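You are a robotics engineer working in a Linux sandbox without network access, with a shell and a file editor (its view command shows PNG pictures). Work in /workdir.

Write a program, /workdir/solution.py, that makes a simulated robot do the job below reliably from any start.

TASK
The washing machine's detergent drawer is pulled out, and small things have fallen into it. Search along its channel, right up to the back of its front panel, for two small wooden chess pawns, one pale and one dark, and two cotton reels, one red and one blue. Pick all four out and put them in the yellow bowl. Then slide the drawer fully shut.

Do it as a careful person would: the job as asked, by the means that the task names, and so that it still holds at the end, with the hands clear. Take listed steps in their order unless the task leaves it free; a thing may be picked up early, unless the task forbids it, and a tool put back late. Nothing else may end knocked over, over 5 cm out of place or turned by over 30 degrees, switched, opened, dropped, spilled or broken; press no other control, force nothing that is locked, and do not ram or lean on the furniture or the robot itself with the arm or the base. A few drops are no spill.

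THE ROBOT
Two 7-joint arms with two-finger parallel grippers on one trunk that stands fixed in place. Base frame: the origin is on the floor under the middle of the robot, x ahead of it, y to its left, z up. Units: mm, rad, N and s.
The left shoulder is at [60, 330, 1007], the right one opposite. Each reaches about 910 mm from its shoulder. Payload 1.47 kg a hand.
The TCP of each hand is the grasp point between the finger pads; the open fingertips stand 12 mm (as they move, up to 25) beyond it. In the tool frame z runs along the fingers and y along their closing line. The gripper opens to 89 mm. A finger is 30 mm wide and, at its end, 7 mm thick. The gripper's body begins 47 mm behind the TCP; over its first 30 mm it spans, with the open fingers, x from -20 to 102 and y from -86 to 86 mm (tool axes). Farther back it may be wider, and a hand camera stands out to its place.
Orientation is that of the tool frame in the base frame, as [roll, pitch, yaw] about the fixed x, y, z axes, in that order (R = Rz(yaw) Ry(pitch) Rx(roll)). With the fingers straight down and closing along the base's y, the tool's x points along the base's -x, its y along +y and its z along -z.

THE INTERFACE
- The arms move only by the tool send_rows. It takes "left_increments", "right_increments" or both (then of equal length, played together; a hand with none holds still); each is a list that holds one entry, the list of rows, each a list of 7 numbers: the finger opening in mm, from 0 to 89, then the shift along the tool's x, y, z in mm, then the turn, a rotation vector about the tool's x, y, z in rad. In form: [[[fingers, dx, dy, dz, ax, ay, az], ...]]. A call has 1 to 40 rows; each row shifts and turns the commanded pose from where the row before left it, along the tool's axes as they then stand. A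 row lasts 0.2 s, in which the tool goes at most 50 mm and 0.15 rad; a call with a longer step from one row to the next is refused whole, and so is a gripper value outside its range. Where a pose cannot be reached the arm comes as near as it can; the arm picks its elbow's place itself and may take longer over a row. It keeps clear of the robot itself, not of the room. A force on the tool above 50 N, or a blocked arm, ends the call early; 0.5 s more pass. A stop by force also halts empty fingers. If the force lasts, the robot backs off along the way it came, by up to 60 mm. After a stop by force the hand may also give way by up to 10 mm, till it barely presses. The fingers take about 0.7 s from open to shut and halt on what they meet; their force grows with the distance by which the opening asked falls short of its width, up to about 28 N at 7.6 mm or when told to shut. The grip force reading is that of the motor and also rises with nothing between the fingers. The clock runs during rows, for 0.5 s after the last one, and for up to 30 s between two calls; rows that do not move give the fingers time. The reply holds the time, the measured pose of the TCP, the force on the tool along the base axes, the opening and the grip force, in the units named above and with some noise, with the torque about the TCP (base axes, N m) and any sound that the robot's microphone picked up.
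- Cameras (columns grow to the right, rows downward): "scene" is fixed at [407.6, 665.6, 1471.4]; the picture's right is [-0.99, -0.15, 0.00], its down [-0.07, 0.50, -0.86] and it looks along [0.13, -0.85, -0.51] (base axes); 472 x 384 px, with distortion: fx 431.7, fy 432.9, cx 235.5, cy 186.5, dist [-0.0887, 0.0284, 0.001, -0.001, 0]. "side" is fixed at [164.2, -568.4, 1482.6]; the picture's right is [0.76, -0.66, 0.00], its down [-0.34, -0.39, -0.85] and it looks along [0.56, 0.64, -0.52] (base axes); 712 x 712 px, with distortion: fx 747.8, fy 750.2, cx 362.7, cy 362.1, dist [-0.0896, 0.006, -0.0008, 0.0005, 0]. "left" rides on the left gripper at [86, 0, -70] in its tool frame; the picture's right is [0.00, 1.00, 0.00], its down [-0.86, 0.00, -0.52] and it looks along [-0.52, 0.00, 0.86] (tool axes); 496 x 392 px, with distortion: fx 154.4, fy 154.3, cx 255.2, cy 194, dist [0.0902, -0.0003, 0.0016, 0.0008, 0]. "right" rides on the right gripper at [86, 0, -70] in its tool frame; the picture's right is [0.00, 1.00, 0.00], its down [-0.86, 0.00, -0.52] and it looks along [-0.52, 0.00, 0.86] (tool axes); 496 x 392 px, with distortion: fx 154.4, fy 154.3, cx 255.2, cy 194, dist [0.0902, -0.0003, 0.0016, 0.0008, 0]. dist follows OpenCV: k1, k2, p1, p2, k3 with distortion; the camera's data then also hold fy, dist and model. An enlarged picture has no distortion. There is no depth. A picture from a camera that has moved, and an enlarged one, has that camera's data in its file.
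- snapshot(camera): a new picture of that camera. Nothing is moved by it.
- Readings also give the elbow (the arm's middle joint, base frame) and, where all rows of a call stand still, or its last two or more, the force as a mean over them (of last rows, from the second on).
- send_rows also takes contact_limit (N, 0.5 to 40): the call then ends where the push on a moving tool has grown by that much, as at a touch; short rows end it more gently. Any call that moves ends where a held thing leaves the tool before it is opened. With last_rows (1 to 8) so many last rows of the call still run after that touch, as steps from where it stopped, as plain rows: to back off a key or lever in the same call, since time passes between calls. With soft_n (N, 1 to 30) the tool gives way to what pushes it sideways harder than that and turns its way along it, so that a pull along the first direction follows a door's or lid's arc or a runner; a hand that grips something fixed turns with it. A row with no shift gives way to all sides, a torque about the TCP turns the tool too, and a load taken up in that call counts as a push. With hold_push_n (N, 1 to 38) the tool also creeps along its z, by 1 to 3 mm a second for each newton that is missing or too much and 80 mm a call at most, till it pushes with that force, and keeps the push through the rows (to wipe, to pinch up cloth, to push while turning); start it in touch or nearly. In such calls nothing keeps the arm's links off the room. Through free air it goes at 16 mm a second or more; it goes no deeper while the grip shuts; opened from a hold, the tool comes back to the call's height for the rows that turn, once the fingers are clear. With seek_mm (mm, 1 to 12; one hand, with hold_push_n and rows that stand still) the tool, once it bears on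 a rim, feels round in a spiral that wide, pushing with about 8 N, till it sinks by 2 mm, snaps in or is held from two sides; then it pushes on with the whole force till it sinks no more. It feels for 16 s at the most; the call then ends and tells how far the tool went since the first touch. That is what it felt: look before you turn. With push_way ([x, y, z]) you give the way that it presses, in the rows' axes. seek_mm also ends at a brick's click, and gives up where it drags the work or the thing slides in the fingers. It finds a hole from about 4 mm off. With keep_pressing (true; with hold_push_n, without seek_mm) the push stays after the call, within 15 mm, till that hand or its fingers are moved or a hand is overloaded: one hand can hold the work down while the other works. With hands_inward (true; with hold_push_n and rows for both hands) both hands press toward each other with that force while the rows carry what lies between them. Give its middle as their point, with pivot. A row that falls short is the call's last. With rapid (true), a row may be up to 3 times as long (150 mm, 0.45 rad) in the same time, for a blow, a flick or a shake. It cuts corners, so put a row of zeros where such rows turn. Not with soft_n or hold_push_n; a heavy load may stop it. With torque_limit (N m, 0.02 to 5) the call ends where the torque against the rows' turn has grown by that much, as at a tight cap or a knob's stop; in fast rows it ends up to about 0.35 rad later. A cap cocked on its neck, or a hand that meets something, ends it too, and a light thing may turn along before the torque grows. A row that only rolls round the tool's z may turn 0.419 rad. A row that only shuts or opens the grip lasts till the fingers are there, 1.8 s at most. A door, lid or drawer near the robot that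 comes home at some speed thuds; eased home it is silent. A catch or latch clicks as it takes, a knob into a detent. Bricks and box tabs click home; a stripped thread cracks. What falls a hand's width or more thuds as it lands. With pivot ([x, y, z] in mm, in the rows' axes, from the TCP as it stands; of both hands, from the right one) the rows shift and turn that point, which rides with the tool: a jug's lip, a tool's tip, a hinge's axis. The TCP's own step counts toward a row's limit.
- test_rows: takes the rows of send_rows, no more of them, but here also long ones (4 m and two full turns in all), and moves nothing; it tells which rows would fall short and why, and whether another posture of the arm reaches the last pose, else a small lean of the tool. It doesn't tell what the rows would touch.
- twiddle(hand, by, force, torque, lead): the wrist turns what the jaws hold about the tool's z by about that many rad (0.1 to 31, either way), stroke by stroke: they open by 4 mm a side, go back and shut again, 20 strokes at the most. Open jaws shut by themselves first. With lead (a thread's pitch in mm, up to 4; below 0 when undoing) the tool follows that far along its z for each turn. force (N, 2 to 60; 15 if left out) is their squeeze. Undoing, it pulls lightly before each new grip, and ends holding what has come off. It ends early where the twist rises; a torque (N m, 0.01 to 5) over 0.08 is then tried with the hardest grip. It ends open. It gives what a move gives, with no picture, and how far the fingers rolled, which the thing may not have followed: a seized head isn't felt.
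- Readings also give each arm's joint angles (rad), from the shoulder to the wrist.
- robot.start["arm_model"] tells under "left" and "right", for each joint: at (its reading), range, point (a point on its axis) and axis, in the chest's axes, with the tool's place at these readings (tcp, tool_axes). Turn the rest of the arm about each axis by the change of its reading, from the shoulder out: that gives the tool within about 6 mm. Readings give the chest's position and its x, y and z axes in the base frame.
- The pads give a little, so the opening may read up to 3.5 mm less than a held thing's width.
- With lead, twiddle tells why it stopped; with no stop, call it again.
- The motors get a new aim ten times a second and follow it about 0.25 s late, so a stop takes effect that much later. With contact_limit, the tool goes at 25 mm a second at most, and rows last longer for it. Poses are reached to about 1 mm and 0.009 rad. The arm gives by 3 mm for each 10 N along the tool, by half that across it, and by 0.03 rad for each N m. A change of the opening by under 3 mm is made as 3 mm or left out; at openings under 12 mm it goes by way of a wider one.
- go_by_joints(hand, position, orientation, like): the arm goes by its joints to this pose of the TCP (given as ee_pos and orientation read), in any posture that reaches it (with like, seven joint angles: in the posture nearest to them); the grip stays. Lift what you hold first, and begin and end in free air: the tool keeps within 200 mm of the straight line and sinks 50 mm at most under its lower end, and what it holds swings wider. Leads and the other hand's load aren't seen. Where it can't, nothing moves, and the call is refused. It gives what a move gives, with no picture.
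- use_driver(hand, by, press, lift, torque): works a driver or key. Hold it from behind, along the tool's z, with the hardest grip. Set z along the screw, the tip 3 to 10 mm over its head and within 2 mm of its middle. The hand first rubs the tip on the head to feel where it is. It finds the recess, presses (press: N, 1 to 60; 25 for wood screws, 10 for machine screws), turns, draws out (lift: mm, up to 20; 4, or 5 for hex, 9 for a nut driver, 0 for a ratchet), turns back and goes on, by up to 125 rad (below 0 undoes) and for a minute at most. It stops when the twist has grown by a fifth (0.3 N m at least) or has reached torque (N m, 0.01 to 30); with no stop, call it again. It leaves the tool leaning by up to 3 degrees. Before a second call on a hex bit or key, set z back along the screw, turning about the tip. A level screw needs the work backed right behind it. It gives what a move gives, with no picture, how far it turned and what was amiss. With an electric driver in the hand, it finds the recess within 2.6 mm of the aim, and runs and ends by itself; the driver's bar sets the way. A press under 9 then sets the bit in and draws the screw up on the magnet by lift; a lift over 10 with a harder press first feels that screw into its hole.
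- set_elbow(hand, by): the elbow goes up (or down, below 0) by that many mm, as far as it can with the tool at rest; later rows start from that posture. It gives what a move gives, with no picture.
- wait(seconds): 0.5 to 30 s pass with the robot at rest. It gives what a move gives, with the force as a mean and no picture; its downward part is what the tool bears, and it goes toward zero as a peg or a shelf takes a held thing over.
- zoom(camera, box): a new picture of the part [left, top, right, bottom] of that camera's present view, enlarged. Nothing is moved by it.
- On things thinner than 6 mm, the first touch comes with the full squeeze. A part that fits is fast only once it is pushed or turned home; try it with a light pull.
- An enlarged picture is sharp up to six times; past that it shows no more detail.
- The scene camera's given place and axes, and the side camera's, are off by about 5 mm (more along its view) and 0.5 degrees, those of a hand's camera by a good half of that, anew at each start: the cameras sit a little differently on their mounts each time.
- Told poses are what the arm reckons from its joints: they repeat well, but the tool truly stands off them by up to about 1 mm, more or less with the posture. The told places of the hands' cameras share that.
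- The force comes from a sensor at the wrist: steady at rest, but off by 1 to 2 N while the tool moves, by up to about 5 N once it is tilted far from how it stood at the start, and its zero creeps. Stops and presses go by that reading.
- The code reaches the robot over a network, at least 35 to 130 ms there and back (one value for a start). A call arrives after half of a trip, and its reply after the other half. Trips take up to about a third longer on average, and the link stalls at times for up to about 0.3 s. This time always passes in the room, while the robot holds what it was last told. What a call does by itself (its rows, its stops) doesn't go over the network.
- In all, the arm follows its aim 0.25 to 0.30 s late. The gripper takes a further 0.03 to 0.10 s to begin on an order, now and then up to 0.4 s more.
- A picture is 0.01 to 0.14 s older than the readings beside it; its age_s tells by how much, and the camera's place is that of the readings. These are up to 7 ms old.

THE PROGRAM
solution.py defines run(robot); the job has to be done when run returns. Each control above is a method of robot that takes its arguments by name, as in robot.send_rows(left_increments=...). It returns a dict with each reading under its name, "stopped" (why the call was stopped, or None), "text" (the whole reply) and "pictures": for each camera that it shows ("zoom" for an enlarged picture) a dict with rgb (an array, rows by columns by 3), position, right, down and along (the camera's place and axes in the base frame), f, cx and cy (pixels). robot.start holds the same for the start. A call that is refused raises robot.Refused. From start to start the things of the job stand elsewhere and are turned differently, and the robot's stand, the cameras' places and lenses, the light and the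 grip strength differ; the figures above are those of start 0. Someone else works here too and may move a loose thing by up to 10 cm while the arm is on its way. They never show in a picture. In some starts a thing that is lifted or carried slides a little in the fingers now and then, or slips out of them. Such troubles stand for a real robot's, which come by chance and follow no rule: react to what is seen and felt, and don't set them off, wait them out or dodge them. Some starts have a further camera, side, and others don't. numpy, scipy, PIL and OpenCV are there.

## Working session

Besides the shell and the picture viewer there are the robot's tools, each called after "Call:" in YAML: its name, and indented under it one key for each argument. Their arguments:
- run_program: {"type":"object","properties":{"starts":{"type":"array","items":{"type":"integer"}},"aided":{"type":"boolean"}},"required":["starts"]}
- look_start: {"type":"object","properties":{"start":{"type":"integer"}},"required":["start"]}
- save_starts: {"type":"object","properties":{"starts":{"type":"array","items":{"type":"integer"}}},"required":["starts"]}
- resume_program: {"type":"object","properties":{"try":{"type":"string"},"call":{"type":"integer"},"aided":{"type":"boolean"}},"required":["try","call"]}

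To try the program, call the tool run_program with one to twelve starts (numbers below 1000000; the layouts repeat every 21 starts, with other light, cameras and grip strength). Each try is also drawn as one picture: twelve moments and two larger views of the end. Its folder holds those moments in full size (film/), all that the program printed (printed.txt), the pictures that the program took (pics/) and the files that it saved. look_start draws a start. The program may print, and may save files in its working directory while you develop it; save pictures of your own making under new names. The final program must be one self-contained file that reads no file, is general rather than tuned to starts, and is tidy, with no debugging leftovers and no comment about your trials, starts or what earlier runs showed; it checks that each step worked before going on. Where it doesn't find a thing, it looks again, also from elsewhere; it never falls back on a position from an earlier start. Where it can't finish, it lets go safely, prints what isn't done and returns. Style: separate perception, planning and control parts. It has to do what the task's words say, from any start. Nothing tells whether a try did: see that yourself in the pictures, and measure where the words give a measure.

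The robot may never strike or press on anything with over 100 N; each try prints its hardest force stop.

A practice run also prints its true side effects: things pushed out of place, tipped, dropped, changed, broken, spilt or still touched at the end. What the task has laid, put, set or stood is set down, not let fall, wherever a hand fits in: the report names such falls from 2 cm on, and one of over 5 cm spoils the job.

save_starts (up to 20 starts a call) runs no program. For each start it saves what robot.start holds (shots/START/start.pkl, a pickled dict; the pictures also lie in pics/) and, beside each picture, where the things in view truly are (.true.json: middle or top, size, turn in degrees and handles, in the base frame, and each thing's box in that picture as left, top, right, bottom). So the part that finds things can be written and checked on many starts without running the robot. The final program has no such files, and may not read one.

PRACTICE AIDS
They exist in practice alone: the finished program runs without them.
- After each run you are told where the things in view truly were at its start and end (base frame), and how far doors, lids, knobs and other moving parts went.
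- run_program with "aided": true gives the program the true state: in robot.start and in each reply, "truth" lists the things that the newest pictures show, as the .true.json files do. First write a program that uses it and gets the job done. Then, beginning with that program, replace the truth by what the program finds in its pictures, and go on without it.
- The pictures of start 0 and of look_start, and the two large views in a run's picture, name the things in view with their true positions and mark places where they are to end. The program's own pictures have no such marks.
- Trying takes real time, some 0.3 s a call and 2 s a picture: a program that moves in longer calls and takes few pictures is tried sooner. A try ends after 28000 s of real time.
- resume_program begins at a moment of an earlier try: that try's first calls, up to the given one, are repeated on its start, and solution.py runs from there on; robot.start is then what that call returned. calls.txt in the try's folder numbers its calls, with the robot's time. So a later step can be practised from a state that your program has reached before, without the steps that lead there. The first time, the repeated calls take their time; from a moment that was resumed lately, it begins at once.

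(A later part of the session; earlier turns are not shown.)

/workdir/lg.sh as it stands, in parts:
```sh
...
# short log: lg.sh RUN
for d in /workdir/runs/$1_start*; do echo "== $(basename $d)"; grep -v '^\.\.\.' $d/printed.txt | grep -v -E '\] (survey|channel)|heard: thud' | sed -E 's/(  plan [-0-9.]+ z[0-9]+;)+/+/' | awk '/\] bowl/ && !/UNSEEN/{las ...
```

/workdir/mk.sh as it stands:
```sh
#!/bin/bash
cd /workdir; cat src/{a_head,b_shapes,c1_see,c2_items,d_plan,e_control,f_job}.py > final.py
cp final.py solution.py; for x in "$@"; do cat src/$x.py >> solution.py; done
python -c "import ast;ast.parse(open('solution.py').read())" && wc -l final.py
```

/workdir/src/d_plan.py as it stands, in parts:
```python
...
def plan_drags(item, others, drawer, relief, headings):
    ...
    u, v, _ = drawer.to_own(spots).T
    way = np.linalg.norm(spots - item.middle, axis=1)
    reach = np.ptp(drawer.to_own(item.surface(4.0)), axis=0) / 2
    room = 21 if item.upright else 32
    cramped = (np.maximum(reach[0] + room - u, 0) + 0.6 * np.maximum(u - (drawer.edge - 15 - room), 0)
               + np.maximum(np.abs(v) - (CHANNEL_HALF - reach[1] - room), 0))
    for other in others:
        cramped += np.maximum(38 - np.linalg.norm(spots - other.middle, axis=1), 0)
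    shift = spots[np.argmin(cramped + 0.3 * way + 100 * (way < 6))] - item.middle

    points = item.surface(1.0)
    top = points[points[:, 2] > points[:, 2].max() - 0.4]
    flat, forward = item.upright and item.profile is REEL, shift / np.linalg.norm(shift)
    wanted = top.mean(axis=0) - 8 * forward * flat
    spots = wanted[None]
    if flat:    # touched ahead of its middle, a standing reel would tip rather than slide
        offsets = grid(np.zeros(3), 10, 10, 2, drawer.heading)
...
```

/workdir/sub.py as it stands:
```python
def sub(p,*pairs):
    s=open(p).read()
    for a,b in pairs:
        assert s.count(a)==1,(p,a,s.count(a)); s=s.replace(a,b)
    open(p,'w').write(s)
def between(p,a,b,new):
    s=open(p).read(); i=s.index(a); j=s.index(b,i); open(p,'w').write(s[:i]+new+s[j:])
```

Call:
resume_program:
  try: "029_start25"
  call: 268

```text
start 25: the program ran to its end; ended at 515 s after 4 calls; force stops 0; side effects: cotton reel is still touched; picture: runs/030_start25/film.png
truly, at the start (base frame, mm): chess pawn middle [343.0, 104.0, 780.0], turned -85.0 degrees; cereal bowl middle [584.0, 105.0, 940.0], turned -86.0 degrees; chess pawn middle [339.0, 154.0, 780.0], turned -85.0 degrees; cotton reel middle [386.0, 103.0, 784.0], turned -85.0 degrees; cotton reel middle [381.0, 163.0, 784.0], turned -85.0 degrees; detergent drawer middle [339.0, 131.0, 780.0], slid to 130.0 (shut 0.0, open 130.0)
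truly, at the end (base frame, mm): chess pawn middle [571.0, 87.0, 938.0], turned -121.0 degrees; cereal bowl middle [584.0, 105.0, 940.0], turned -86.0 degrees; chess pawn middle [598.0, 86.0, 937.0], turned -66.0 degrees; cotton reel middle [374.0, 150.0, 775.0], turned 95.0 degrees; cotton reel middle [599.0, 117.0, 941.0], turned -83.0 degrees; detergent drawer middle [339.0, 131.0, 780.0], slid to 130.0 (shut 0.0, open 130.0); washing machine delay button middle [435.0, -52.0, 752.0], slid to -0.0 (shut 0.0, open 2.0); washing machine speed button middle [440.0, -116.0, 752.0], slid to -0.0 (shut 0.0, open 2.0); washing machine start button middle [445.0, -181.0, 752.0], slid to -0.0 (shut 0.0, open 2.0); washer door middle [440.0, -73.0, 490.0], turned to 0.0 degrees (shut 0.0, open 125.0); laundry capsule middle [528.0, -470.0, 944.0], turned -85.0 degrees; laundry capsule middle [532.0, -520.0, 944.0], turned -85.0 degrees; laundry capsule middle [528.0, -470.0, 924.0], turned -85.0 degrees; washing machine programme dial middle [447.0, -293.0, 776.0], turned to 0.0 degrees (shut 0.0, open 315.0); laundry capsule tub middle [553.0, -493.0, 952.0], turned -85.0 degrees
truly, parts that move: detergent drawer slides from 0 (shut) to 130 (open) mm: 130 at the start, 83.7 to 130 on the way, 130 at the end; washing machine delay button slides from 0 (shut) to 2 (open) mm: -0 at the start, -0 to -0 on the way, -0 at the end; washer door turns from 0 (shut) to 125 (open) degrees: 0 at the start, 0 to 0 on the way, 0 at the end; washing machine programme dial turns from 0 (shut) to 315 (open) degrees: 0 at the start, 0 to 0 on the way, 0 at the end; washing machine speed button slides from 0 (shut) to 2 (open) mm: -0 at the start, -0 to -0 on the way, -0 at the end; washing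 machine start button slides from 0 (shut) to 2 (open) mm: -0 at the start, -0 to -0 on the way, -0 at the end
509.7 [390.0, 156.8, 816.3] [1.1, 0.1, 2.8]  []
510.9 [387.4, 154.4, 816.6] [1.5, 0.7, 3.2]  []
512.1 [383.3, 151.2, 816.8] [1.5, 0.6, 3.5]  []
513.3 [380.0, 147.9, 816.6] [1.7, 0.4, 3.6]  []
514.5 [377.0, 145.2, 816.3] [1.7, 0.5, 3.9]  []
```

```bash
cd /workdir && cat > solution.py <<'E'
def run(robot):
    r=robot.start; print(r['time'],r['left_ee_pos'],r['left_contact_force'],r['stopped'])
E
```

```text
(no output)
```

Call:
resume_program:
  try: "029_start25"
  call: 269

```text
start 25: the program ran to its end; ended at 512 s after 0 calls; force stops 0; side effects: cotton reel is still touched; picture: runs/031_start25/film.png
truly, at the start (base frame, mm): chess pawn middle [343.0, 104.0, 780.0], turned -85.0 degrees; cereal bowl middle [584.0, 105.0, 940.0], turned -86.0 degrees; chess pawn middle [339.0, 154.0, 780.0], turned -85.0 degrees; cotton reel middle [386.0, 103.0, 784.0], turned -85.0 degrees; cotton reel middle [381.0, 163.0, 784.0], turned -85.0 degrees; detergent drawer middle [339.0, 131.0, 780.0], slid to 130.0 (shut 0.0, open 130.0)
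truly, at the end (base frame, mm): chess pawn middle [571.0, 87.0, 938.0], turned -121.0 degrees; cereal bowl middle [584.0, 105.0, 940.0], turned -86.0 degrees; chess pawn middle [598.0, 86.0, 937.0], turned -66.0 degrees; cotton reel middle [386.0, 157.0, 775.0], turned 95.0 degrees; cotton reel middle [599.0, 117.0, 941.0], turned -83.0 degrees; detergent drawer middle [339.0, 131.0, 780.0], slid to 130.0 (shut 0.0, open 130.0); washing machine delay button middle [435.0, -52.0, 752.0], slid to -0.0 (shut 0.0, open 2.0); washing machine speed button middle [440.0, -116.0, 752.0], slid to -0.0 (shut 0.0, open 2.0); washing machine start button middle [445.0, -181.0, 752.0], slid to -0.0 (shut 0.0, open 2.0); washer door middle [440.0, -73.0, 490.0], turned to 0.0 degrees (shut 0.0, open 125.0); laundry capsule middle [528.0, -470.0, 944.0], turned -85.0 degrees; laundry capsule middle [532.0, -520.0, 944.0], turned -85.0 degrees; laundry capsule middle [528.0, -470.0, 924.0], turned -85.0 degrees; laundry capsule tub middle [553.0, -493.0, 952.0], turned -85.0 degrees
truly, parts that move: detergent drawer slides from 0 (shut) to 130 (open) mm: 130 at the start, 130 to 130 on the way, 130 at the end; washing machine delay button slides from 0 (shut) to 2 (open) mm: -0 at the start, -0 to -0 on the way, -0 at the end; washing machine speed button slides from 0 (shut) to 2 (open) mm: -0 at the start, -0 to -0 on the way, -0 at the end; washing machine start button slides from 0 (shut) to 2 (open) mm: -0 at the start, -0 to -0 on the way, -0 at the end; washer door turns from 0 (shut) to 125 (open) degrees: 0 at the start, 0 to 0 on the way, 0 at the end
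511.5 [385.0, 156.8, 816.1] [1.9, 0.1, 4.7] None
```

```bash
cd /workdir && python - <<'E'
from sub import *
sub('src/d_plan.py',('100 * (way < 6)','100 * (way < 10)'))
E
cat > fl.sh <<'E'
#!/bin/bash
# compact action log: fl.sh RUN
for d in /workdir/runs/$1_start*; do echo "== $(basename $d)"; grep -v '^\.\.\.' $d/printed.txt | grep -v -E 'unwind|thud|survey|slipped|bowl [0-9]|t drawer|shut gap|^Done' | awk '/channel/{c=$0; next} /pick|PICK|drag|JOG/{n=($2=="PICK")?$4:$3; n=substr(n,1,4); m=""; if(n && match(c, n"\\[[^ ]*")) m=substr(c,RSTART,RLENGTH); printf " %s %s;", $2, m; next} /set/{match($0,/low [-0-9.]+/); printf " %s;\n", substr($0,RSTART,RLENGTH); next} {$1=""; printf "%s;", substr($0,1,60)}'; done
E
chmod +x fl.sh; ./mk.sh z_dev z_fault
```

```text
1375 final.py
```

Call:
run_program:
  starts: [43,45,31,38]

```text
start 43: the program ran to its end; ended at 638 s after 395 calls; force stops 0; side effects: none; picture: runs/032_start43/film.png
truly, at the start (base frame, mm): chess pawn middle [336.0, 112.0, 780.0], turned -91.0 degrees; cereal bowl middle [855.0, 100.0, 940.0], turned 142.0 degrees; chess pawn middle [335.0, 185.0, 780.0], turned 112.0 degrees; cotton reel middle [378.0, 106.0, 784.0], turned -91.0 degrees; cotton reel middle [379.0, 166.0, 784.0], turned -91.0 degrees; detergent drawer middle [335.0, 139.0, 780.0], slid to 130.0 (shut 0.0, open 130.0); washing machine delay button middle [412.0, -52.0, 752.0], slid to -0.0 (shut 0.0, open 2.0); washing machine speed button middle [411.0, -117.0, 752.0], slid to -0.0 (shut 0.0, open 2.0); washing machine start button middle [410.0, -182.0, 752.0], slid to -0.0 (shut 0.0, open 2.0)
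truly, at the end (base frame, mm): chess pawn middle [875.0, 79.0, 941.0], turned -99.0 degrees; cereal bowl middle [856.0, 99.0, 940.0], turned 143.0 degrees; chess pawn middle [852.0, 86.0, 937.0], turned 110.0 degrees; cotton reel middle [875.0, 112.0, 941.0], turned -81.0 degrees; cotton reel middle [834.0, 109.0, 944.0], turned -1.0 degrees; detergent drawer middle [465.0, 137.0, 780.0], slid to -0.0 (shut 0.0, open 130.0); washing machine delay button middle [412.0, -52.0, 752.0], slid to -0.0 (shut 0.0, open 2.0); washing machine speed button middle [411.0, -117.0, 752.0], slid to -0.0 (shut 0.0, open 2.0); laundry capsule middle [464.0, -478.0, 944.0], turned -91.0 degrees; laundry capsule middle [464.0, -528.0, 944.0], turned -91.0 degrees; laundry capsule middle [464.0, -478.0, 924.0], turned -91.0 degrees; fabric softener bottle middle [602.0, -460.0, 1045.0], turned -101.0 degrees; laundry capsule tub middle [487.0, -503.0, 952.0], turned -91.0 degrees; washing machine start button middle [410.0, -182.0, 752.0], slid to -0.0 (shut 0.0, open 2.0); laundry capsule middle [510.0, -479.0, 924.0], turned -91.0 degrees; laundry capsule middle [510.0, -529.0, 924.0], turned -91.0 degrees
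truly, parts that move: detergent drawer slides from 0 (shut) to 130 (open) mm: 130 at the start, -0 to 130 on the way, -0 at the end; washing machine delay button slides from 0 (shut) to 2 (open) mm: -0 at the start, -0 to -0 on the way, -0 at the end; washing machine speed button slides from 0 (shut) to 2 (open) mm: -0 at the start, -0 to -0 on the way, -0 at the end; washing machine start button slides from 0 (shut) to 2 (open) mm: -0 at the start, -0 to -0 on the way, -0 at the end; washer door turns from 0 (shut) to 125 (open) degrees: 0 at the start, 0 to 0 on the way, 0 at the end; washing machine programme dial turns from 0 (shut) to 315 (open) degrees: 0 at the start, 0 to 0 on the way, 0 at the end; kitchen tap lever turns from 0 (shut) to 28 (open) degrees: -0 at the start, -0 to -0 on the way, -0 at the end
.................................................................................................................................................................................................................................................................................................................................................................................................................................................................................................................................................................................................................................................................................................................................................................................................................................................................................................................................................................................................................................................................................................................................................................................................................................................................................................................................................................................................................................................................................................................................................................................................................................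..................................................................................................................................................................................................................................................................................................................................................................................................................................................................................................................................................................................................................................................................................................................................................................................................................................................................................................................................................................

start 45: the program ran to its end; ended at 242 s after 135 calls; force stops 0; side effects: chess pawn was dropped, not set down; chess pawn was let fall 16 cm into its place; picture: runs/032_start45/film.png
truly, at the start (base frame, mm): chess pawn middle [256.0, 81.0, 780.0], turned -92.0 degrees; cereal bowl middle [569.0, -51.0, 940.0], turned 136.0 degrees; chess pawn middle [246.0, 150.0, 780.0], turned -27.0 degrees; cotton reel middle [299.0, 74.0, 784.0], turned -92.0 degrees; cotton reel middle [312.0, 141.0, 784.0], turned 172.0 degrees; detergent drawer middle [256.0, 108.0, 780.0], slid to 130.0 (shut 0.0, open 130.0)
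truly, at the end (base frame, mm): chess pawn middle [270.0, 64.0, 770.0], turned -110.0 degrees; cereal bowl middle [569.0, -51.0, 940.0], turned 136.0 degrees; chess pawn middle [246.0, 150.0, 780.0], turned -27.0 degrees; cotton reel middle [585.0, -46.0, 941.0], turned -7.0 degrees; cotton reel middle [401.0, -41.0, 934.0], turned 141.0 degrees; detergent drawer middle [256.0, 108.0, 780.0], slid to 129.9 (shut 0.0, open 130.0); washing machine delay button middle [329.0, -85.0, 752.0], slid to -0.0 (shut 0.0, open 2.0); washing machine speed button middle [326.0, -150.0, 752.0], slid to -0.0 (shut 0.0, open 2.0); washing machine start button middle [323.0, -215.0, 752.0], slid to -0.0 (shut 0.0, open 2.0); fabric softener bottle middle [508.0, -498.0, 1045.0], turned -102.0 degrees; laundry capsule middle [370.0, -512.0, 944.0], turned -92.0 degrees; washing machine programme dial middle [312.0, -327.0, 776.0], turned to 0.0 degrees (shut 0.0, open 315.0); laundry capsule tub middle [392.0, -538.0, 952.0], turned -92.0 degrees; laundry capsule middle [368.0, -562.0, 944.0], turned -92.0 degrees; cookery book middle [571.0, -510.0, 1035.0], turned -92.0 degrees; laundry capsule middle [416.0, -514.0, 924.0], turned -92.0 degrees
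truly, parts that move: detergent drawer slides from 0 (shut) to 130 (open) mm: 130 at the start, 129.9 to 130 on the way, 129.9 at the end; washing machine delay button slides from 0 (shut) to 2 (open) mm: -0 at the start, -0 to -0 on the way, -0 at the end; washing machine speed button slides from 0 (shut) to 2 (open) mm: -0 at the start, -0 to -0 on the way, -0 at the end; washing machine start button slides from 0 (shut) to 2 (open) mm: -0 at the start, -0 to -0 on the way, -0 at the end; washer door turns from 0 (shut) to 125 (open) degrees: 0 at the start, 0 to 0 on the way, 0 at the end; washing machine programme dial turns from 0 (shut) to 315 (open) degrees: 0 at the start, 0 to 0 on the way, 0 at the end
............................................................................................................................................................................................................................................................................................................................................................................................................................................................................................................................................................................................................................................................................................................................................................................................................................................................................................................................................................................................................................................................................................................................................................................................................................................................................................................................................................................................................................................................................................................................................................................................................................................................................................................................................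.......................................................................................................................................................................................................................................................................................................................................................................................................................................................................................................................................................................................................................................................................................................................................................................................................................................................

start 31: the program ran to its end; ended at 547 s after 361 calls; force stops 0; side effects: none; picture: runs/032_start31/film.png
truly, at the start (base frame, mm): chess pawn middle [451.0, 9.0, 780.0], turned -48.0 degrees; cereal bowl middle [789.0, 73.0, 940.0], turned -166.0 degrees; chess pawn middle [401.0, 45.0, 780.0], turned 94.0 degrees; cotton reel middle [487.0, 34.0, 784.0], turned -48.0 degrees; cotton reel middle [447.0, 79.0, 784.0], turned -48.0 degrees; detergent drawer middle [432.0, 29.0, 780.0], slid to 130.0 (shut 0.0, open 130.0)
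truly, at the end (base frame, mm): chess pawn middle [783.0, 56.0, 937.0], turned 133.0 degrees; cereal bowl middle [788.0, 75.0, 940.0], turned -165.0 degrees; chess pawn middle [807.0, 55.0, 941.0], turned 27.0 degrees; cotton reel middle [771.0, 100.0, 950.0], turned -109.0 degrees; cotton reel middle [791.0, 87.0, 932.0], turned -64.0 degrees; detergent drawer middle [529.0, 115.0, 780.0], slid to -0.0 (shut 0.0, open 130.0); washing machine delay button middle [618.0, -60.0, 752.0], slid to -0.0 (shut 0.0, open 2.0); washing machine speed button middle [661.0, -109.0, 752.0], slid to -0.0 (shut 0.0, open 2.0); washing machine start button middle [704.0, -157.0, 752.0], slid to -0.0 (shut 0.0, open 2.0)
truly, parts that move: detergent drawer slides from 0 (shut) to 130 (open) mm: 130 at the start, -0 to 130 on the way, -0 at the end; washing machine delay button slides from 0 (shut) to 2 (open) mm: -0 at the start, -0 to -0 on the way, -0 at the end; washing machine speed button slides from 0 (shut) to 2 (open) mm: -0 at the start, -0 to -0 on the way, -0 at the end; washing machine start button slides from 0 (shut) to 2 (open) mm: -0 at the start, -0 to -0 on the way, -0 at the end; washer door turns from 0 (shut) to 125 (open) degrees: 0 at the start, 0 to 0 on the way, 0 at the end; washing machine programme dial turns from 0 (shut) to 315 (open) degrees: 0 at the start, 0 to 0 on the way, 0 at the end
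................................................................................................................................................................................................................................................................................................................................................................................................................................................................................................................................................................................................................................................................................................................................................................................................................................................................................................................................................................................................................................................................................................................................................................................................................................................................................................................................................................................................................................................................................................................................................................................................................................................................................................................................................................................................................................................................................................................................................................................................................................................................................................................................................................................................................................................................................................................................................................................................................................................................................................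...................................................................................................

start 38: the program ran to its end; ended at 445 s after 310 calls; force stops 0; side effects: none; picture: runs/032_start38/film.png
truly, at the start (base frame, mm): chess pawn middle [258.0, -26.0, 780.0], turned -87.0 degrees; cereal bowl middle [780.0, 58.0, 940.0], turned -145.0 degrees; chess pawn middle [255.0, 24.0, 780.0], turned -87.0 degrees; cotton reel middle [301.0, -28.0, 784.0], turned -87.0 degrees; cotton reel middle [297.0, 32.0, 784.0], turned -87.0 degrees; detergent drawer middle [255.0, 1.0, 780.0], slid to 130.0 (shut 0.0, open 130.0)
truly, at the end (base frame, mm): chess pawn middle [756.0, 37.0, 931.0], turned 26.0 degrees; cereal bowl middle [780.0, 57.0, 940.0], turned -144.0 degrees; chess pawn middle [799.0, 41.0, 939.0], turned -111.0 degrees; cotton reel middle [797.0, 72.0, 941.0], turned -80.0 degrees; cotton reel middle [765.0, 73.0, 941.0], turned -129.0 degrees; detergent drawer middle [385.0, 9.0, 780.0], slid to -0.0 (shut 0.0, open 130.0); washing machine delay button middle [346.0, -184.0, 752.0], slid to -0.0 (shut 0.0, open 2.0); fabric softener bottle middle [566.0, -577.0, 1045.0], turned -97.0 degrees; laundry capsule middle [429.0, -605.0, 944.0], turned -87.0 degrees; laundry capsule middle [429.0, -605.0, 924.0], turned -87.0 degrees
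truly, parts that move: detergent drawer slides from 0 (shut) to 130 (open) mm: 130 at the start, -0 to 130 on the way, -0 at the end; washing machine delay button slides from 0 (shut) to 2 (open) mm: -0 at the start, -0 to -0 on the way, -0 at the end; washing machine speed button slides from 0 (shut) to 2 (open) mm: -0 at the start, -0 to -0 on the way, -0 at the end; washing machine start button slides from 0 (shut) to 2 (open) mm: -0 at the start, -0 to -0 on the way, -0 at the end; washer door turns from 0 (shut) to 125 (open) degrees: 0 at the start, 0 to 0 on the way, 0 at the end; washing machine programme dial turns from 0 (shut) to 315 (open) degrees: 0 at the start, 0 to 0 on the way, 0 at the end; kitchen tap lever turns from 0 (shut) to 28 (open) degrees: -0 at the start, -0 to -0 on the way, -0 at the end; tap spout turns from 0 (shut) to 85 (open) degrees: 0 at the start, 0 to 0 on the way, 0 at the end
............................................................................................................................................................................................................................................................................................................................................................................................................................................................................................................................................................................................................................................................................................................................................................................................................................................................................................................................................................................................................................................................................................................................................................................................................................................................................................................................................................................................................................................................................................................................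.......................................................................................................................................................................................................................................................................................................................................................................................................................................................................................................................................................................................................................................................................................................................................................................................................................................................................................................................................................................................................................................................................
```

```bash
cd /workdir && ls runs | tail -8 && ./fl.sh 032 | tail -80; tail -60 runs/032_start45/printed.txt
```

```text
029_start34
029_start43
030_start25
031_start25
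032_start31
032_start38
032_start43
032_start45
== 032_start31
 pick pale[31,-25,780]t0; INJECTED DROP; pick dark[17,35,780]t0; low -0.1;
 pick pale[48,-2,780]t0; INJECTED BOWL SHIFT; low 0.2;
 pick blue[74,30,784]t0; INJECTED DROP; pick blue[57,10,775]t90; blocked at [352, -196, 942] 71; low -0.1;
 JOG ; JOG ; drag red[84,-42,784]t0; pick red[75,-27,784]t0; INJECTED DROP; WORKTOP 53 red[188,-48,925]t90; pick ; blocked at [321, -169, 957] 18; low 18.3;
== 032_start38
 pick pale[31,-25,780]t0; INJECTED DROP; pick dark[31,25,780]t0; low 1.9;
 pick red[74,-30,784]t0; INJECTED BOWL SHIFT; low -0.3;
 pick blue[74,30,784]t0; INJECTED DROP; pick blue[68,26,784]t0; low 0.0;
 drag pale[25,-21,770]t101; pick pale[33,-9,770]t101; INJECTED DROP; WORKTOP 49 pale[172,69,920]t101; pick ; low 13.9;
== 032_start43
 pick pale[32,-25,780]t0; INJECTED DROP; pick pale[41,-25,780]t0; low -0.2;
 pick red[73,-30,784]t0; INJECTED BOWL SHIFT; low -2.9;
 pick blue[74,30,784]t0; INJECTED DROP; drag dark[29,49,780]t0; pick dark[35,32,780]t0; low -0.4;
 JOG ; JOG ; pick blue[84,-17,775]t90; INJECTED DROP; JOG ; drag blue[81,35,775]t90; drag blue[68,27,775]t90; pick blue[64,21,775]t90; blocked at [531, -15, 960] 14; low 14.0;
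== 032_start45
 pick pale[32,-25,780]t0; INJECTED DROP; pick red[75,-30,784]t0; low -1.3;
 drag pale[44,-48,770]t101; drag blue[85,37,784]t0; pick blue[77,26,784]t0; INJECTED BOWL SHIFT; low -7.8;
 because the yellow bowl was lost from sight. Not done: the ;[1] survey 1 [224.0, 106.0, 0.0]
[6] survey 2 [563.0, -52.0, 910.0]
[30]   unwind [1.2, -0.4, -0.3, 2.0, -0.1, 1.5, -1.8] -> [1.0, -0.4, -0.2, 2.0, -0.1, 1.5, -1.8] 
[35] left drawer [256.1 108.3] -2.3 113.2 cal [ 1.2  3.3 -2.  -0.   1.3 -2.1]
[42] channel 9 113.2 pale[32,-25,780]t0 blue[85,37,784]t0 red[75,-30,784]t0 dark[17,45,780]t0
[62] pick pale pawn h0 p15 c4.0 w18.0 b11.1 16.8
[66]    heard: thud
[68]   INJECTED DROP
The pale pawn has slipped out of the fingers.
[75] channel 11 113.2 pale[44,-48,770]t101 blue[85,37,784]t0 red[75,-30,784]t0 dark[17,45,780]t0
[96] pick red reel h-38 p15 c3.0 w30.0 b9.0 29.6
[111]   set [371, -130, 943] low -1.3 p0.01 h0.60 29.2 [-0.3  0.1  0.9]
[120] bowl 14 [350, -143, 910] red[366,-138,941]t0 
[126] channel 16 113.2 pale[44,-48,770]t101 blue[85,37,784]t0 dark[17,44,780]t0
[150] drag pale pawn
[154] channel 18 113.2 pale[47,-42,770]t101 blue[85,37,784]t0 dark[17,44,780]t0
[179] drag blue reel
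[185] channel 20 113.2 pale[46,-41,770]t101 blue[77,26,784]t0 dark[18,44,780]t0
[203] pick blue reel h0 p20 c3.0 w30.0 b15.0 29.2
[203]   INJECTED BOWL SHIFT
[238]   set [197, -141, 937] low -7.8 p0.01 h-0.35 29.2 [0.  0.1 0.8]
Stopped, because the yellow bowl was lost from sight. Not done: the pale pawn is not in the bowl; the dark pawn is not in the bowl; the blue reel is not in the bowl; the drawer is not shut.
..............................................................................................................................................................................................................................................................................................................................................................................................................................................................................................................................................................................................................................................................................................................................................................................................................................................................................................................................................................................................................................................................................................................................................................................................................................................................................................................................................................................................................................................................................................................................................................................................................................................................................................................................................................................................................................................................................................................................................................................................................................................................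......................................................................................................................................................................................................................................................................................................................................................................................................................................................................................................................................
```

```bash
cd /workdir && cat src/f_job.py
```

```text
# =============================================================================
# The job
# =============================================================================

# Where the left hand's camera looks into the drawer from, in the drawer's frame:
# (position, heading, pitch). For the right hand they are mirrored.
MEASURING_VIEWS = [((0, 0, 1180), 0.1, -0.2), ((50, -130, 1085), 1.5, 0.0), ((0, 90, 1085), -0.5, 0.0)]
CHANNEL_VIEWS = [((20, -80, 1085), 0.5, 0.0), ((20, 80, 1085), -0.1, 0.0)]
DEEP_VIEWS = [((-90, 40, 1060), 0.0, 0.45), ((-90, -40, 1060), 0.2, 0.45)]


class Job:
    def __init__(self, robot):
        self.eyes = [Eye(robot, Arm(robot, hand)) for hand in ("left", "right")]
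        self.eye, self.arm = self.eyes[0], self.eyes[0].arm
        self.drawer = self.drawn_out = self.bowl = None
        self.contents = {}      # the items in the bowl as they were last seen or set down, by name
        self.in_sight = set()   # the names of those that the last look into the bowl showed
        self.held = None        # the item between the fingers, in the tool frame
        self.slipped = None     # the name of an item that has just slipped out of them
        self.tries = Counter()
        self.shut = False

    @property
    def missing(self):
        return [name for name in PROFILES if name not in self.contents]

    def do(self):
        self.get_ready()
        self.drawer = self.survey("the drawer", (400, 0, WALL_TOP), 0.0,
                                  lambda view, centre: find_drawer_roughly(view, centre, 330))
        self.bowl = self.survey("the yellow bowl", (700, 0, WORKTOP), 0.45,
                                lambda view, centre: find_bowl([view], centre, 400))
        self.choose_arm()
        self.measure_drawer()
        self.empty_drawer()
        self.shut_drawer()

    # ---- finding one's way -------------------------------------------------

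    def get_ready(self):
        """Unwind an arm that starts far from a good posture."""
        for arm in (eye.arm for eye in self.eyes):
            if np.abs(arm.joints - arm.GOOD_POSTURE).max() > 2:
                arm.unwind(Pose(arm.shoulder + (290, -110 * arm.side, 240), 0.0, 0.0))

    def survey(self, what, centre, pitch, finder):
        """Look over the room ahead with either hand, from one place after another, till something shows."""
        for ahead, aside, look_aside in ((290, -160, 0), (360, -20, 250), (200, -200, 0), (420, -200, 0)):
            for eye in self.eyes:
                arm = eye.arm
                arm.go(Pose(arm.shoulder + (ahead, aside * arm.side, 210), 0.0, pitch), within=10)
                middle = centre + np.array([0, look_aside * arm.side, 0])
                found = finder(eye.look(middle, 330), middle)
                if found is not None:
                    return found
        raise Trouble(f"{what} was not found")

    def choose_arm(self):
        """Work with the nearer arm and take the other out of its way."""
        self.eye, idle = sorted(self.eyes, key=lambda eye: apart(eye.arm.shoulder, self.bowl)
                                + 0.3 * apart(eye.arm.shoulder, self.drawer.origin))
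        self.arm, idle = self.eye.arm, idle.arm
        idle.go(Pose(idle.shoulder + (230, 50 * idle.side, 275), 0.6 * idle.side, 0.0), within=10)

    def drawer_views(self, stations, radius, u=58):
        views = []
        for position, heading, pitch in stations:
            self.eye.go(self.drawer.to_base(np.multiply(position, (1, self.arm.side, 1))),
                        self.drawer.heading + heading * self.arm.side, pitch)
            if (position, heading, pitch) == CHANNEL_VIEWS[0]:
                self.arm.keep_posture()
            views.append(self.eye.look(self.drawer.to_base((u, 0, WALL_TOP - 10)), radius))
        return views

    def measure_drawer(self):
        """Find how the hand's camera sits on its mount, and with that exactly where the drawer is."""
        stations = MEASURING_VIEWS + CHANNEL_VIEWS
        for first in range(4):
            views = self.drawer_views(stations[first:] + stations[:first], 140, u=70)
            error = calibrate(views, self.drawer)
            if error is None:
                continue
            self.eye.mount_error = error
            views = [view.correct(error) for view in views]
            drawer = find_drawer(views, self.drawer.middle, *find_worktop_edge(views, self.drawer.middle))
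            if drawer:
                self.drawer = self.drawn_out = drawer
                return
        raise Trouble("the drawer could not be measured")

    def search_channel(self, names):
        """The named items that are in the channel. Notes if the drawer has slid."""
        views = self.drawer_views(CHANNEL_VIEWS, 95)
        drawer = find_drawer(views, self.drawer.middle, self.drawer.heading, self.drawer.edge_point)
        if drawer and abs(drawer.edge - self.drawer.edge) > 2.2:
            self.drawer = self.drawn_out.slid_in(self.drawn_out.edge - drawer.edge)
        items = find_in_channel(names, views, self.drawer)
        if len(items) < len(names):
            items = find_in_channel(names, views + self.drawer_views(DEEP_VIEWS, 95, u=85), self.drawer)
        return items

    def views_round(self, centre, radius, asides=(50, -50)):
        """Views of a part of the worktop, from as steeply above as the arm reaches."""
        outward, views = bearing(centre - self.arm.shoulder), []
        for aside in asides:
            for back, pitch in ((40, 0.0), (40, 0.3), (50, 0.6), (70, 0.8), (130, 0.8), (230, 0.8)):
                pose = Pose(centre + turn(outward) @ (-back, aside, 0), outward + 0.35 * self.arm.side, pitch)
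                pose = pose.at_height(WORKTOP + 220)
                if self.arm.reaches(pose):
                    self.arm.go(pose, within=10)
                    break
            views.append(self.eye.look(centre + 30 * UP, radius))
        return views

    def bowl_is_at(self, bowl):
        shift, self.bowl = bowl - self.bowl, bowl
        self.contents = {name: item.moved(np.eye(3), shift) for name, item in self.contents.items()}

    def look_into_bowl(self, strays=()):
        """Find the bowl anew and what lies in it, with a second look if something does not show."""
        for radius in (105, 220, 105, 350, 105):
            views = self.views_round(self.bowl, radius)
            bowl = find_bowl(views, self.bowl, radius)
            if bowl is not None:
                close = apart(bowl, self.bowl) < 25 and radius < 200
                self.bowl_is_at(bowl)
                if close:
                    break
        else:
            raise Trouble("the yellow bowl was lost from sight")
        names = sorted({*self.contents, *strays})
        items = find_items(names, views, in_bowl(self.bowl))
        if len(items) < len(names):
            items = find_items(names, views + self.views_round(self.bowl, 105, (140, -140)), in_bowl(self.bowl))
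        self.contents.update(items)
        self.in_sight = set(items)

    def search_worktop(self, names):
        """Named items that have fallen on the worktop, along the way to the bowl or beside it."""
        place, across = on_worktop(self.drawer, self.bowl), level(self.drawer.heading + np.pi / 2)
        for aside in (0, -220, 220):
            for centre in (self.drawer.to_base((self.drawer.edge + 120, aside, WORKTOP)), self.bowl + aside * across):
                for name, item in find_items(names, self.views_round(centre, 190), place).items():
                    items = find_items(names, self.views_round(item.middle - 20 * UP, 80), place)
                    if name in items:
                        return items
        return {}

    # ---- taking the items out ----------------------------------------------

    def empty_drawer(self):
        """Look, take one step and look again, till the bowl has all four items and the channel none."""
        for _ in range(80):
            items = self.search_channel(self.missing or list(PROFILES))
            self.not_in_bowl(items)
            slipped, self.slipped = self.slipped, None
            if slipped in self.missing and slipped not in items:
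                self.recover([slipped])
            elif items:
                self.work_in_channel(items)
            elif self.missing and self.tries["jog for the unseen"] < 3 * self.tries["search"]:
                self.tries["jog for the unseen"] += 1
                self.jog_drawer()
            elif not self.recover([name for name in PROFILES if name not in self.in_sight]):
                if not self.missing:
                    return
                self.tries["search"] += 1
                if self.tries["search"] == 3:
                    break
        raise Trouble("something could not be found or reached")

    def not_in_bowl(self, names):
        self.contents = {name: item for name, item in self.contents.items() if name not in names}
        self.in_sight -= set(names)

    def grasps_in_channel(self, items):
        """Pairs of item and grasp, the best first. Pawns are preferred: they need more room in the bowl."""
        headings = self.drawer.heading + np.radians(np.arange(-90, 91, 7.5))
        pitches, rated = np.radians(np.arange(-10, 46, 5)), []
        for item in items:
            failures = self.tries[item.name, "grasp"]
            grasps = plan_grasps(item, Relief(item.middle, self.drawer, self.bowl, items), headings, pitches,
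                                 self.drawer.heading + 0.5 * np.sin(2 * failures), 0.3)
            rated += [(grasp.merit + 4 * (item.profile is PAWN) - 2 * failures, item, grasp) for grasp in grasps[:15]]
        return [(item, grasp) for _, item, grasp in sorted(rated, key=lambda entry: -entry[0])]

    def work_in_channel(self, items):
        """One step: take what can be gripped firmly, or else make an item easier to grip."""
        grasps = self.grasps_in_channel(items.values())
        if self.fetch([(item, grasp) for item, grasp in grasps
                       if grasp.firm and self.tries[item.name, "grasp"] < 3 + self.tries[item.name, "drag"]]):
            return
        room = {name: self.drawer.edge - self.drawer.to_own(item.middle)[0] for name, item in items.items()}
        may_jog = self.tries["jog"] < 24
        if any(self.drag(items[name], items.values())
               for name in sorted(items, key=lambda name: self.tries[name, "drag"])
               if self.tries[name, "drag"] < 8 and (room[name] > 26 or not may_jog)):
            return
        if may_jog and min(room.values()) < 32:
            self.jog_drawer()
        elif not self.fetch([(item, grasp) for item, grasp in grasps if self.tries[item.name, "grasp"] < 10]):
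            raise Trouble("the fingers cannot get at the " + " or the ".join(items))

    def recover(self, names):
        """Look for these in the bowl, then on the worktop. Returns whether it went to fetch one from there."""
        if names:
            self.look_into_bowl(names)
        strays = [name for name in names if name not in self.in_sight]
        items = self.search_worktop(strays) if strays else {}
        self.not_in_bowl(items)
        for item in items.values():
            way, failures = self.reaching_for(item.middle), self.tries[item.name, "grasp"]
            if way is None or failures >= 10:
                continue
            grasps = plan_grasps(item, Relief(item.middle, self.drawer, self.bowl, items.values()),
                                 np.sort(way.heading + self.arm.side * np.arange(-0.6, 2.6, 0.15)),
                                 way.pitch + np.arange(0, 0.5, 0.12),
                                 way.heading + 0.5 * np.sin(2 * failures), way.pitch + 0.1)
            if self.fetch([(item, grasp) for grasp in grasps[:60]]):
                return True
        return False

    def fetch(self, candidates):
        """Try to bring an item to the bowl with the first grasp in reach. Returns whether there was one."""
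        for item, grasp in candidates:
            if self.arm.reaches(lifted(grasp.pose, grasp.opening), grasp.pose):
                self.tries[item.name, "grasp"] += 1
                if self.pick(item, grasp) and self.hover_over_bowl(grasp.width):
                    self.set_in_bowl(grasp.width)
                    self.look_into_bowl([item.name])
                return True
        return False

    def descend(self, pose, gap, short_by=0.0):
        """Come straight down on a pose, feeling the way for the last part. Returns whether nothing was met."""
        arm = self.arm
        arm.asked_gap = gap
        if not (arm.go(lifted(pose, gap)) and arm.go(pose.at_height(min(arm.position[2], pose.position[2] + 55)),
                                                    speed=100, within=0.6)):
            return False
        goal = pose.shifted(short_by * UP)
        arm.move(goal, speed=20, touch=5)
        return bool(np.linalg.norm(arm.position - goal.position) < 2.5)

    def rise(self):
        self.arm.move(lifted(self.arm.pose, round(self.arm.gap), self.held), speed=120)

    def still_holding(self):
        if self.held and self.arm.gap < 6:
            print(f"The {self.held.name} has slipped out of the fingers.")
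            self.slipped, self.held = self.held.name, None
        return self.held is not None

    def pick(self, item, grasp):
        arm = self.arm
        if self.descend(grasp.pose, grasp.opening):
            arm.grip(0.0)
            if max(grasp.width - 7, 8) < arm.gap < grasp.width + 3:
                held = item.moved(arm.axes.T, -arm.axes.T @ arm.position)
                self.held = held.moved(np.eye(3), -held.middle * (0, 1, 0))
            else:
                arm.grip(grasp.opening)
        self.rise()
        return self.still_holding()

    def drag(self, item, items):
        """Draw an item away from the walls with a fingertip on its top. Returns whether there was a way to."""
        arm, others = self.arm, [other for other in items if other is not item]
        ways = plan_drags(item, others, self.drawer, Relief(item.middle, self.drawer, self.bowl, others),
                          self.drawer.heading + np.radians(np.arange(-90, 91, 15)))
        for pose, shift in ways[:12]:
            if arm.reaches(lifted(pose, 0), pose):
                self.tries[item.name, "drag"] += 1
                if self.descend(pose, 0.0, short_by=6) and arm.move(pose.shifted(-5 * UP), speed=4, touch=2):
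                    pressing = pose.at_height(arm.position[2] - 0.8)
                    arm.move(pressing, speed=10)
                    arm.move(pressing.shifted(shift), speed=8, touch=10)
                self.rise()
                return True
        return False

    def jog_drawer(self):
        """Bring what is under the worktop forward: nudge the drawer in under it, and ease the drawer out again."""
        arm, drawer, stroke = self.arm, self.drawer, 45
        self.tries["jog"] += 1
        for steps, pitch in (((20, 40, 50, 14, 4), 0.5), ((20, 40, 50, 14, 4), 0.2), ((35, 45, 10), 0.2)):
            start = at_panel(drawer, pitch, stroke - sum(steps))
            if arm.reaches(lifted(start, 0), start, at_panel(drawer, pitch, stroke)):
                break
        if self.descend(start, 0.0):
            arm.stroke(level(drawer.heading), steps)
            arm.move(arm.pose.shifted(-15 * level(drawer.heading)))
        self.rise()
        hook = Pose(drawer.to_base((stroke + 24, 0, PANEL_TOP + 12)), drawer.heading, 0.2)
        if self.descend(hook, 0.0):
            arm.move(replace(hook, position=self.drawn_out.to_base((10.5, 0, PANEL_TOP + 12))), speed=25, touch=38)
            arm.move(arm.pose.shifted(10 * level(drawer.heading)), speed=40)
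        self.rise()

    # ---- putting them in the bowl ------------------------------------------

    def reaching_for(self, point):
        """The steepest pose, over a point of the worktop, from which the hand gets down to it, or None."""
        heading = bearing(point - self.arm.shoulder) + 0.35 * self.arm.side
        for pitch in np.arange(0, 1.25, 0.1):
            pose = Pose(point, heading, float(pitch))
            if self.arm.reaches(pose.at_height(WORKTOP + 130), pose.at_height(WORKTOP + 35)):
                return pose
        return None

    def hover_over_bowl(self, gap):
        """Carry the item over the bowl and see that the bowl is still there. Returns whether it is still held."""
        arm = self.arm
        inland = self.drawer.edge + 30 - self.drawer.to_own(arm.position)[0]
        if inland > 0:
            arm.move(arm.pose.shifted(inland * level(self.drawer.heading)), speed=100)
        for _ in range(4):
            if not self.still_holding():
                return False
            way = self.reaching_for(self.bowl - 12 * level(bearing(self.bowl - arm.shoulder)))
            if way is None:
                raise Trouble("the bowl is out of reach")
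            arm.move(lifted(way, gap, self.held), speed=100)
            if not self.still_holding():
                return False
            bowl = find_bowl([self.eye.look(self.bowl + BOWL_HEIGHT * UP, 110)], self.bowl, 30)
            if bowl is not None and apart(bowl, self.bowl) < 25:
                if apart(bowl, self.bowl) > 4:
                    self.bowl_is_at(bowl)
                return True
            self.look_into_bowl()
        raise Trouble("the bowl is not where it was seen")

    def set_in_bowl(self, gap):
        """Lower the held item onto a free spot in the bowl. Let go unless another spot promises to be lower."""
        arm, over, blocked, height = self.arm, self.arm.pose, [], np.inf
        ways = [Pose(self.bowl, over.heading + swing * arm.side, over.pitch + more)
                for swing in (-0.45, 0, 0.45, 0.9) for more in (0, 0.1, 0.2, 0.3)]
        wanted = place_in_bowl(self.held, self.contents.values(), self.bowl, over.heading)
        relief = Relief(self.bowl, self.drawer, self.bowl, self.contents.values())
        for low_enough in (14, 16, 19, 22, 26, 30, 35, 40, 46):
            plans = plan_setting_down(self.held, gap + 4, ways, wanted, relief, blocked)
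            for promised, pose in plans:
                if arm.reaches(lifted(pose, gap, self.held), pose.shifted(-6 * UP)):
                    break
            else:
                raise Trouble("the hand does not reach into the bowl")
            if height < min(promised + 4, 44):
                break
            if blocked:
                self.rise()
            if arm.go(lifted(pose, gap, self.held), speed=100, within=1.5) and self.still_holding():
                arm.move(pose.shifted(-6 * UP), speed=20, touch=3)
            if not self.still_holding():
                return self.rise()
            item = self.held.moved(arm.axes, arm.position)
            height = item.surface(3.0)[:, 2].min() - BOWL_FLOOR
            if height < low_enough:
                break
            blocked.append((pose.position + pose.axes @ self.held.middle, height))
        else:
            raise Trouble("there is no room in the bowl")
        self.contents[item.name] = item
        self.let_go()

    def let_go(self):
        self.held = None
        self.arm.grip(min(self.arm.gap + 7, 89.0))
        self.rise()

    # ---- the end -----------------------------------------------------------

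    def shut_drawer(self):
        """Push the panel home, and feel that it has stayed flush with the machine."""
        arm, drawer, pitch = self.arm, self.drawer, 0.5
        travel = drawer.edge + SHUT_SETBACK + PANEL_THICK
        if not self.descend(at_panel(drawer, pitch, -20), 0.0):
            raise Trouble("the hand did not get in front of the drawer")
        arm.move(at_panel(drawer, pitch, travel - 10), speed=25, touch=38)
        home, proud = at_panel(drawer, pitch, travel), np.inf
        for force, beyond in ((30, 11), (40, 14), (40, 14)):
            arm.move(at_panel(drawer, pitch, travel + beyond), speed=5, touch=force)
            arm.move(arm.pose.shifted(-10 * level(drawer.heading)), speed=40)
            arm.move(at_panel(drawer, pitch, travel + 3), speed=4, touch=3)
            before, proud = proud, (home.position - arm.position) @ level(drawer.heading)
            self.shut = proud < 1.8 or (proud < 4 and abs(proud - before) < 0.6)
            if self.shut:
                break
        arm.move(arm.pose.shifted(-60 * level(drawer.heading)), speed=100)
        self.rise()
        if not self.shut:
            raise Trouble("the drawer will not go home")

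    def stop_safely(self):
        """Set down whatever is held where the hand is, and lift the hand clear."""
        if self.still_holding():
            self.arm.move(self.arm.pose.at_height(CHANNEL_FLOOR + 20), speed=25, touch=3)
            self.let_go()
        elif self.arm.position[2] < WORKTOP + BOWL_HEIGHT:
            self.rise()

    def left_undone(self):
        undone = [f"the {name} is not in the bowl" for name in self.missing]
        return undone if self.shut else undone + ["the drawer is not shut"]


def run(robot):
    job = Job(robot)
    try:
        job.do()
        print("Done: both pawns and both reels are in the bowl, and the drawer is shut.")
    except (Trouble, robot.Refused) as trouble:
        job.stop_safely()
        print(f"Stopped, because {trouble}. Not done: {'; '.join(job.left_undone())}.")
```

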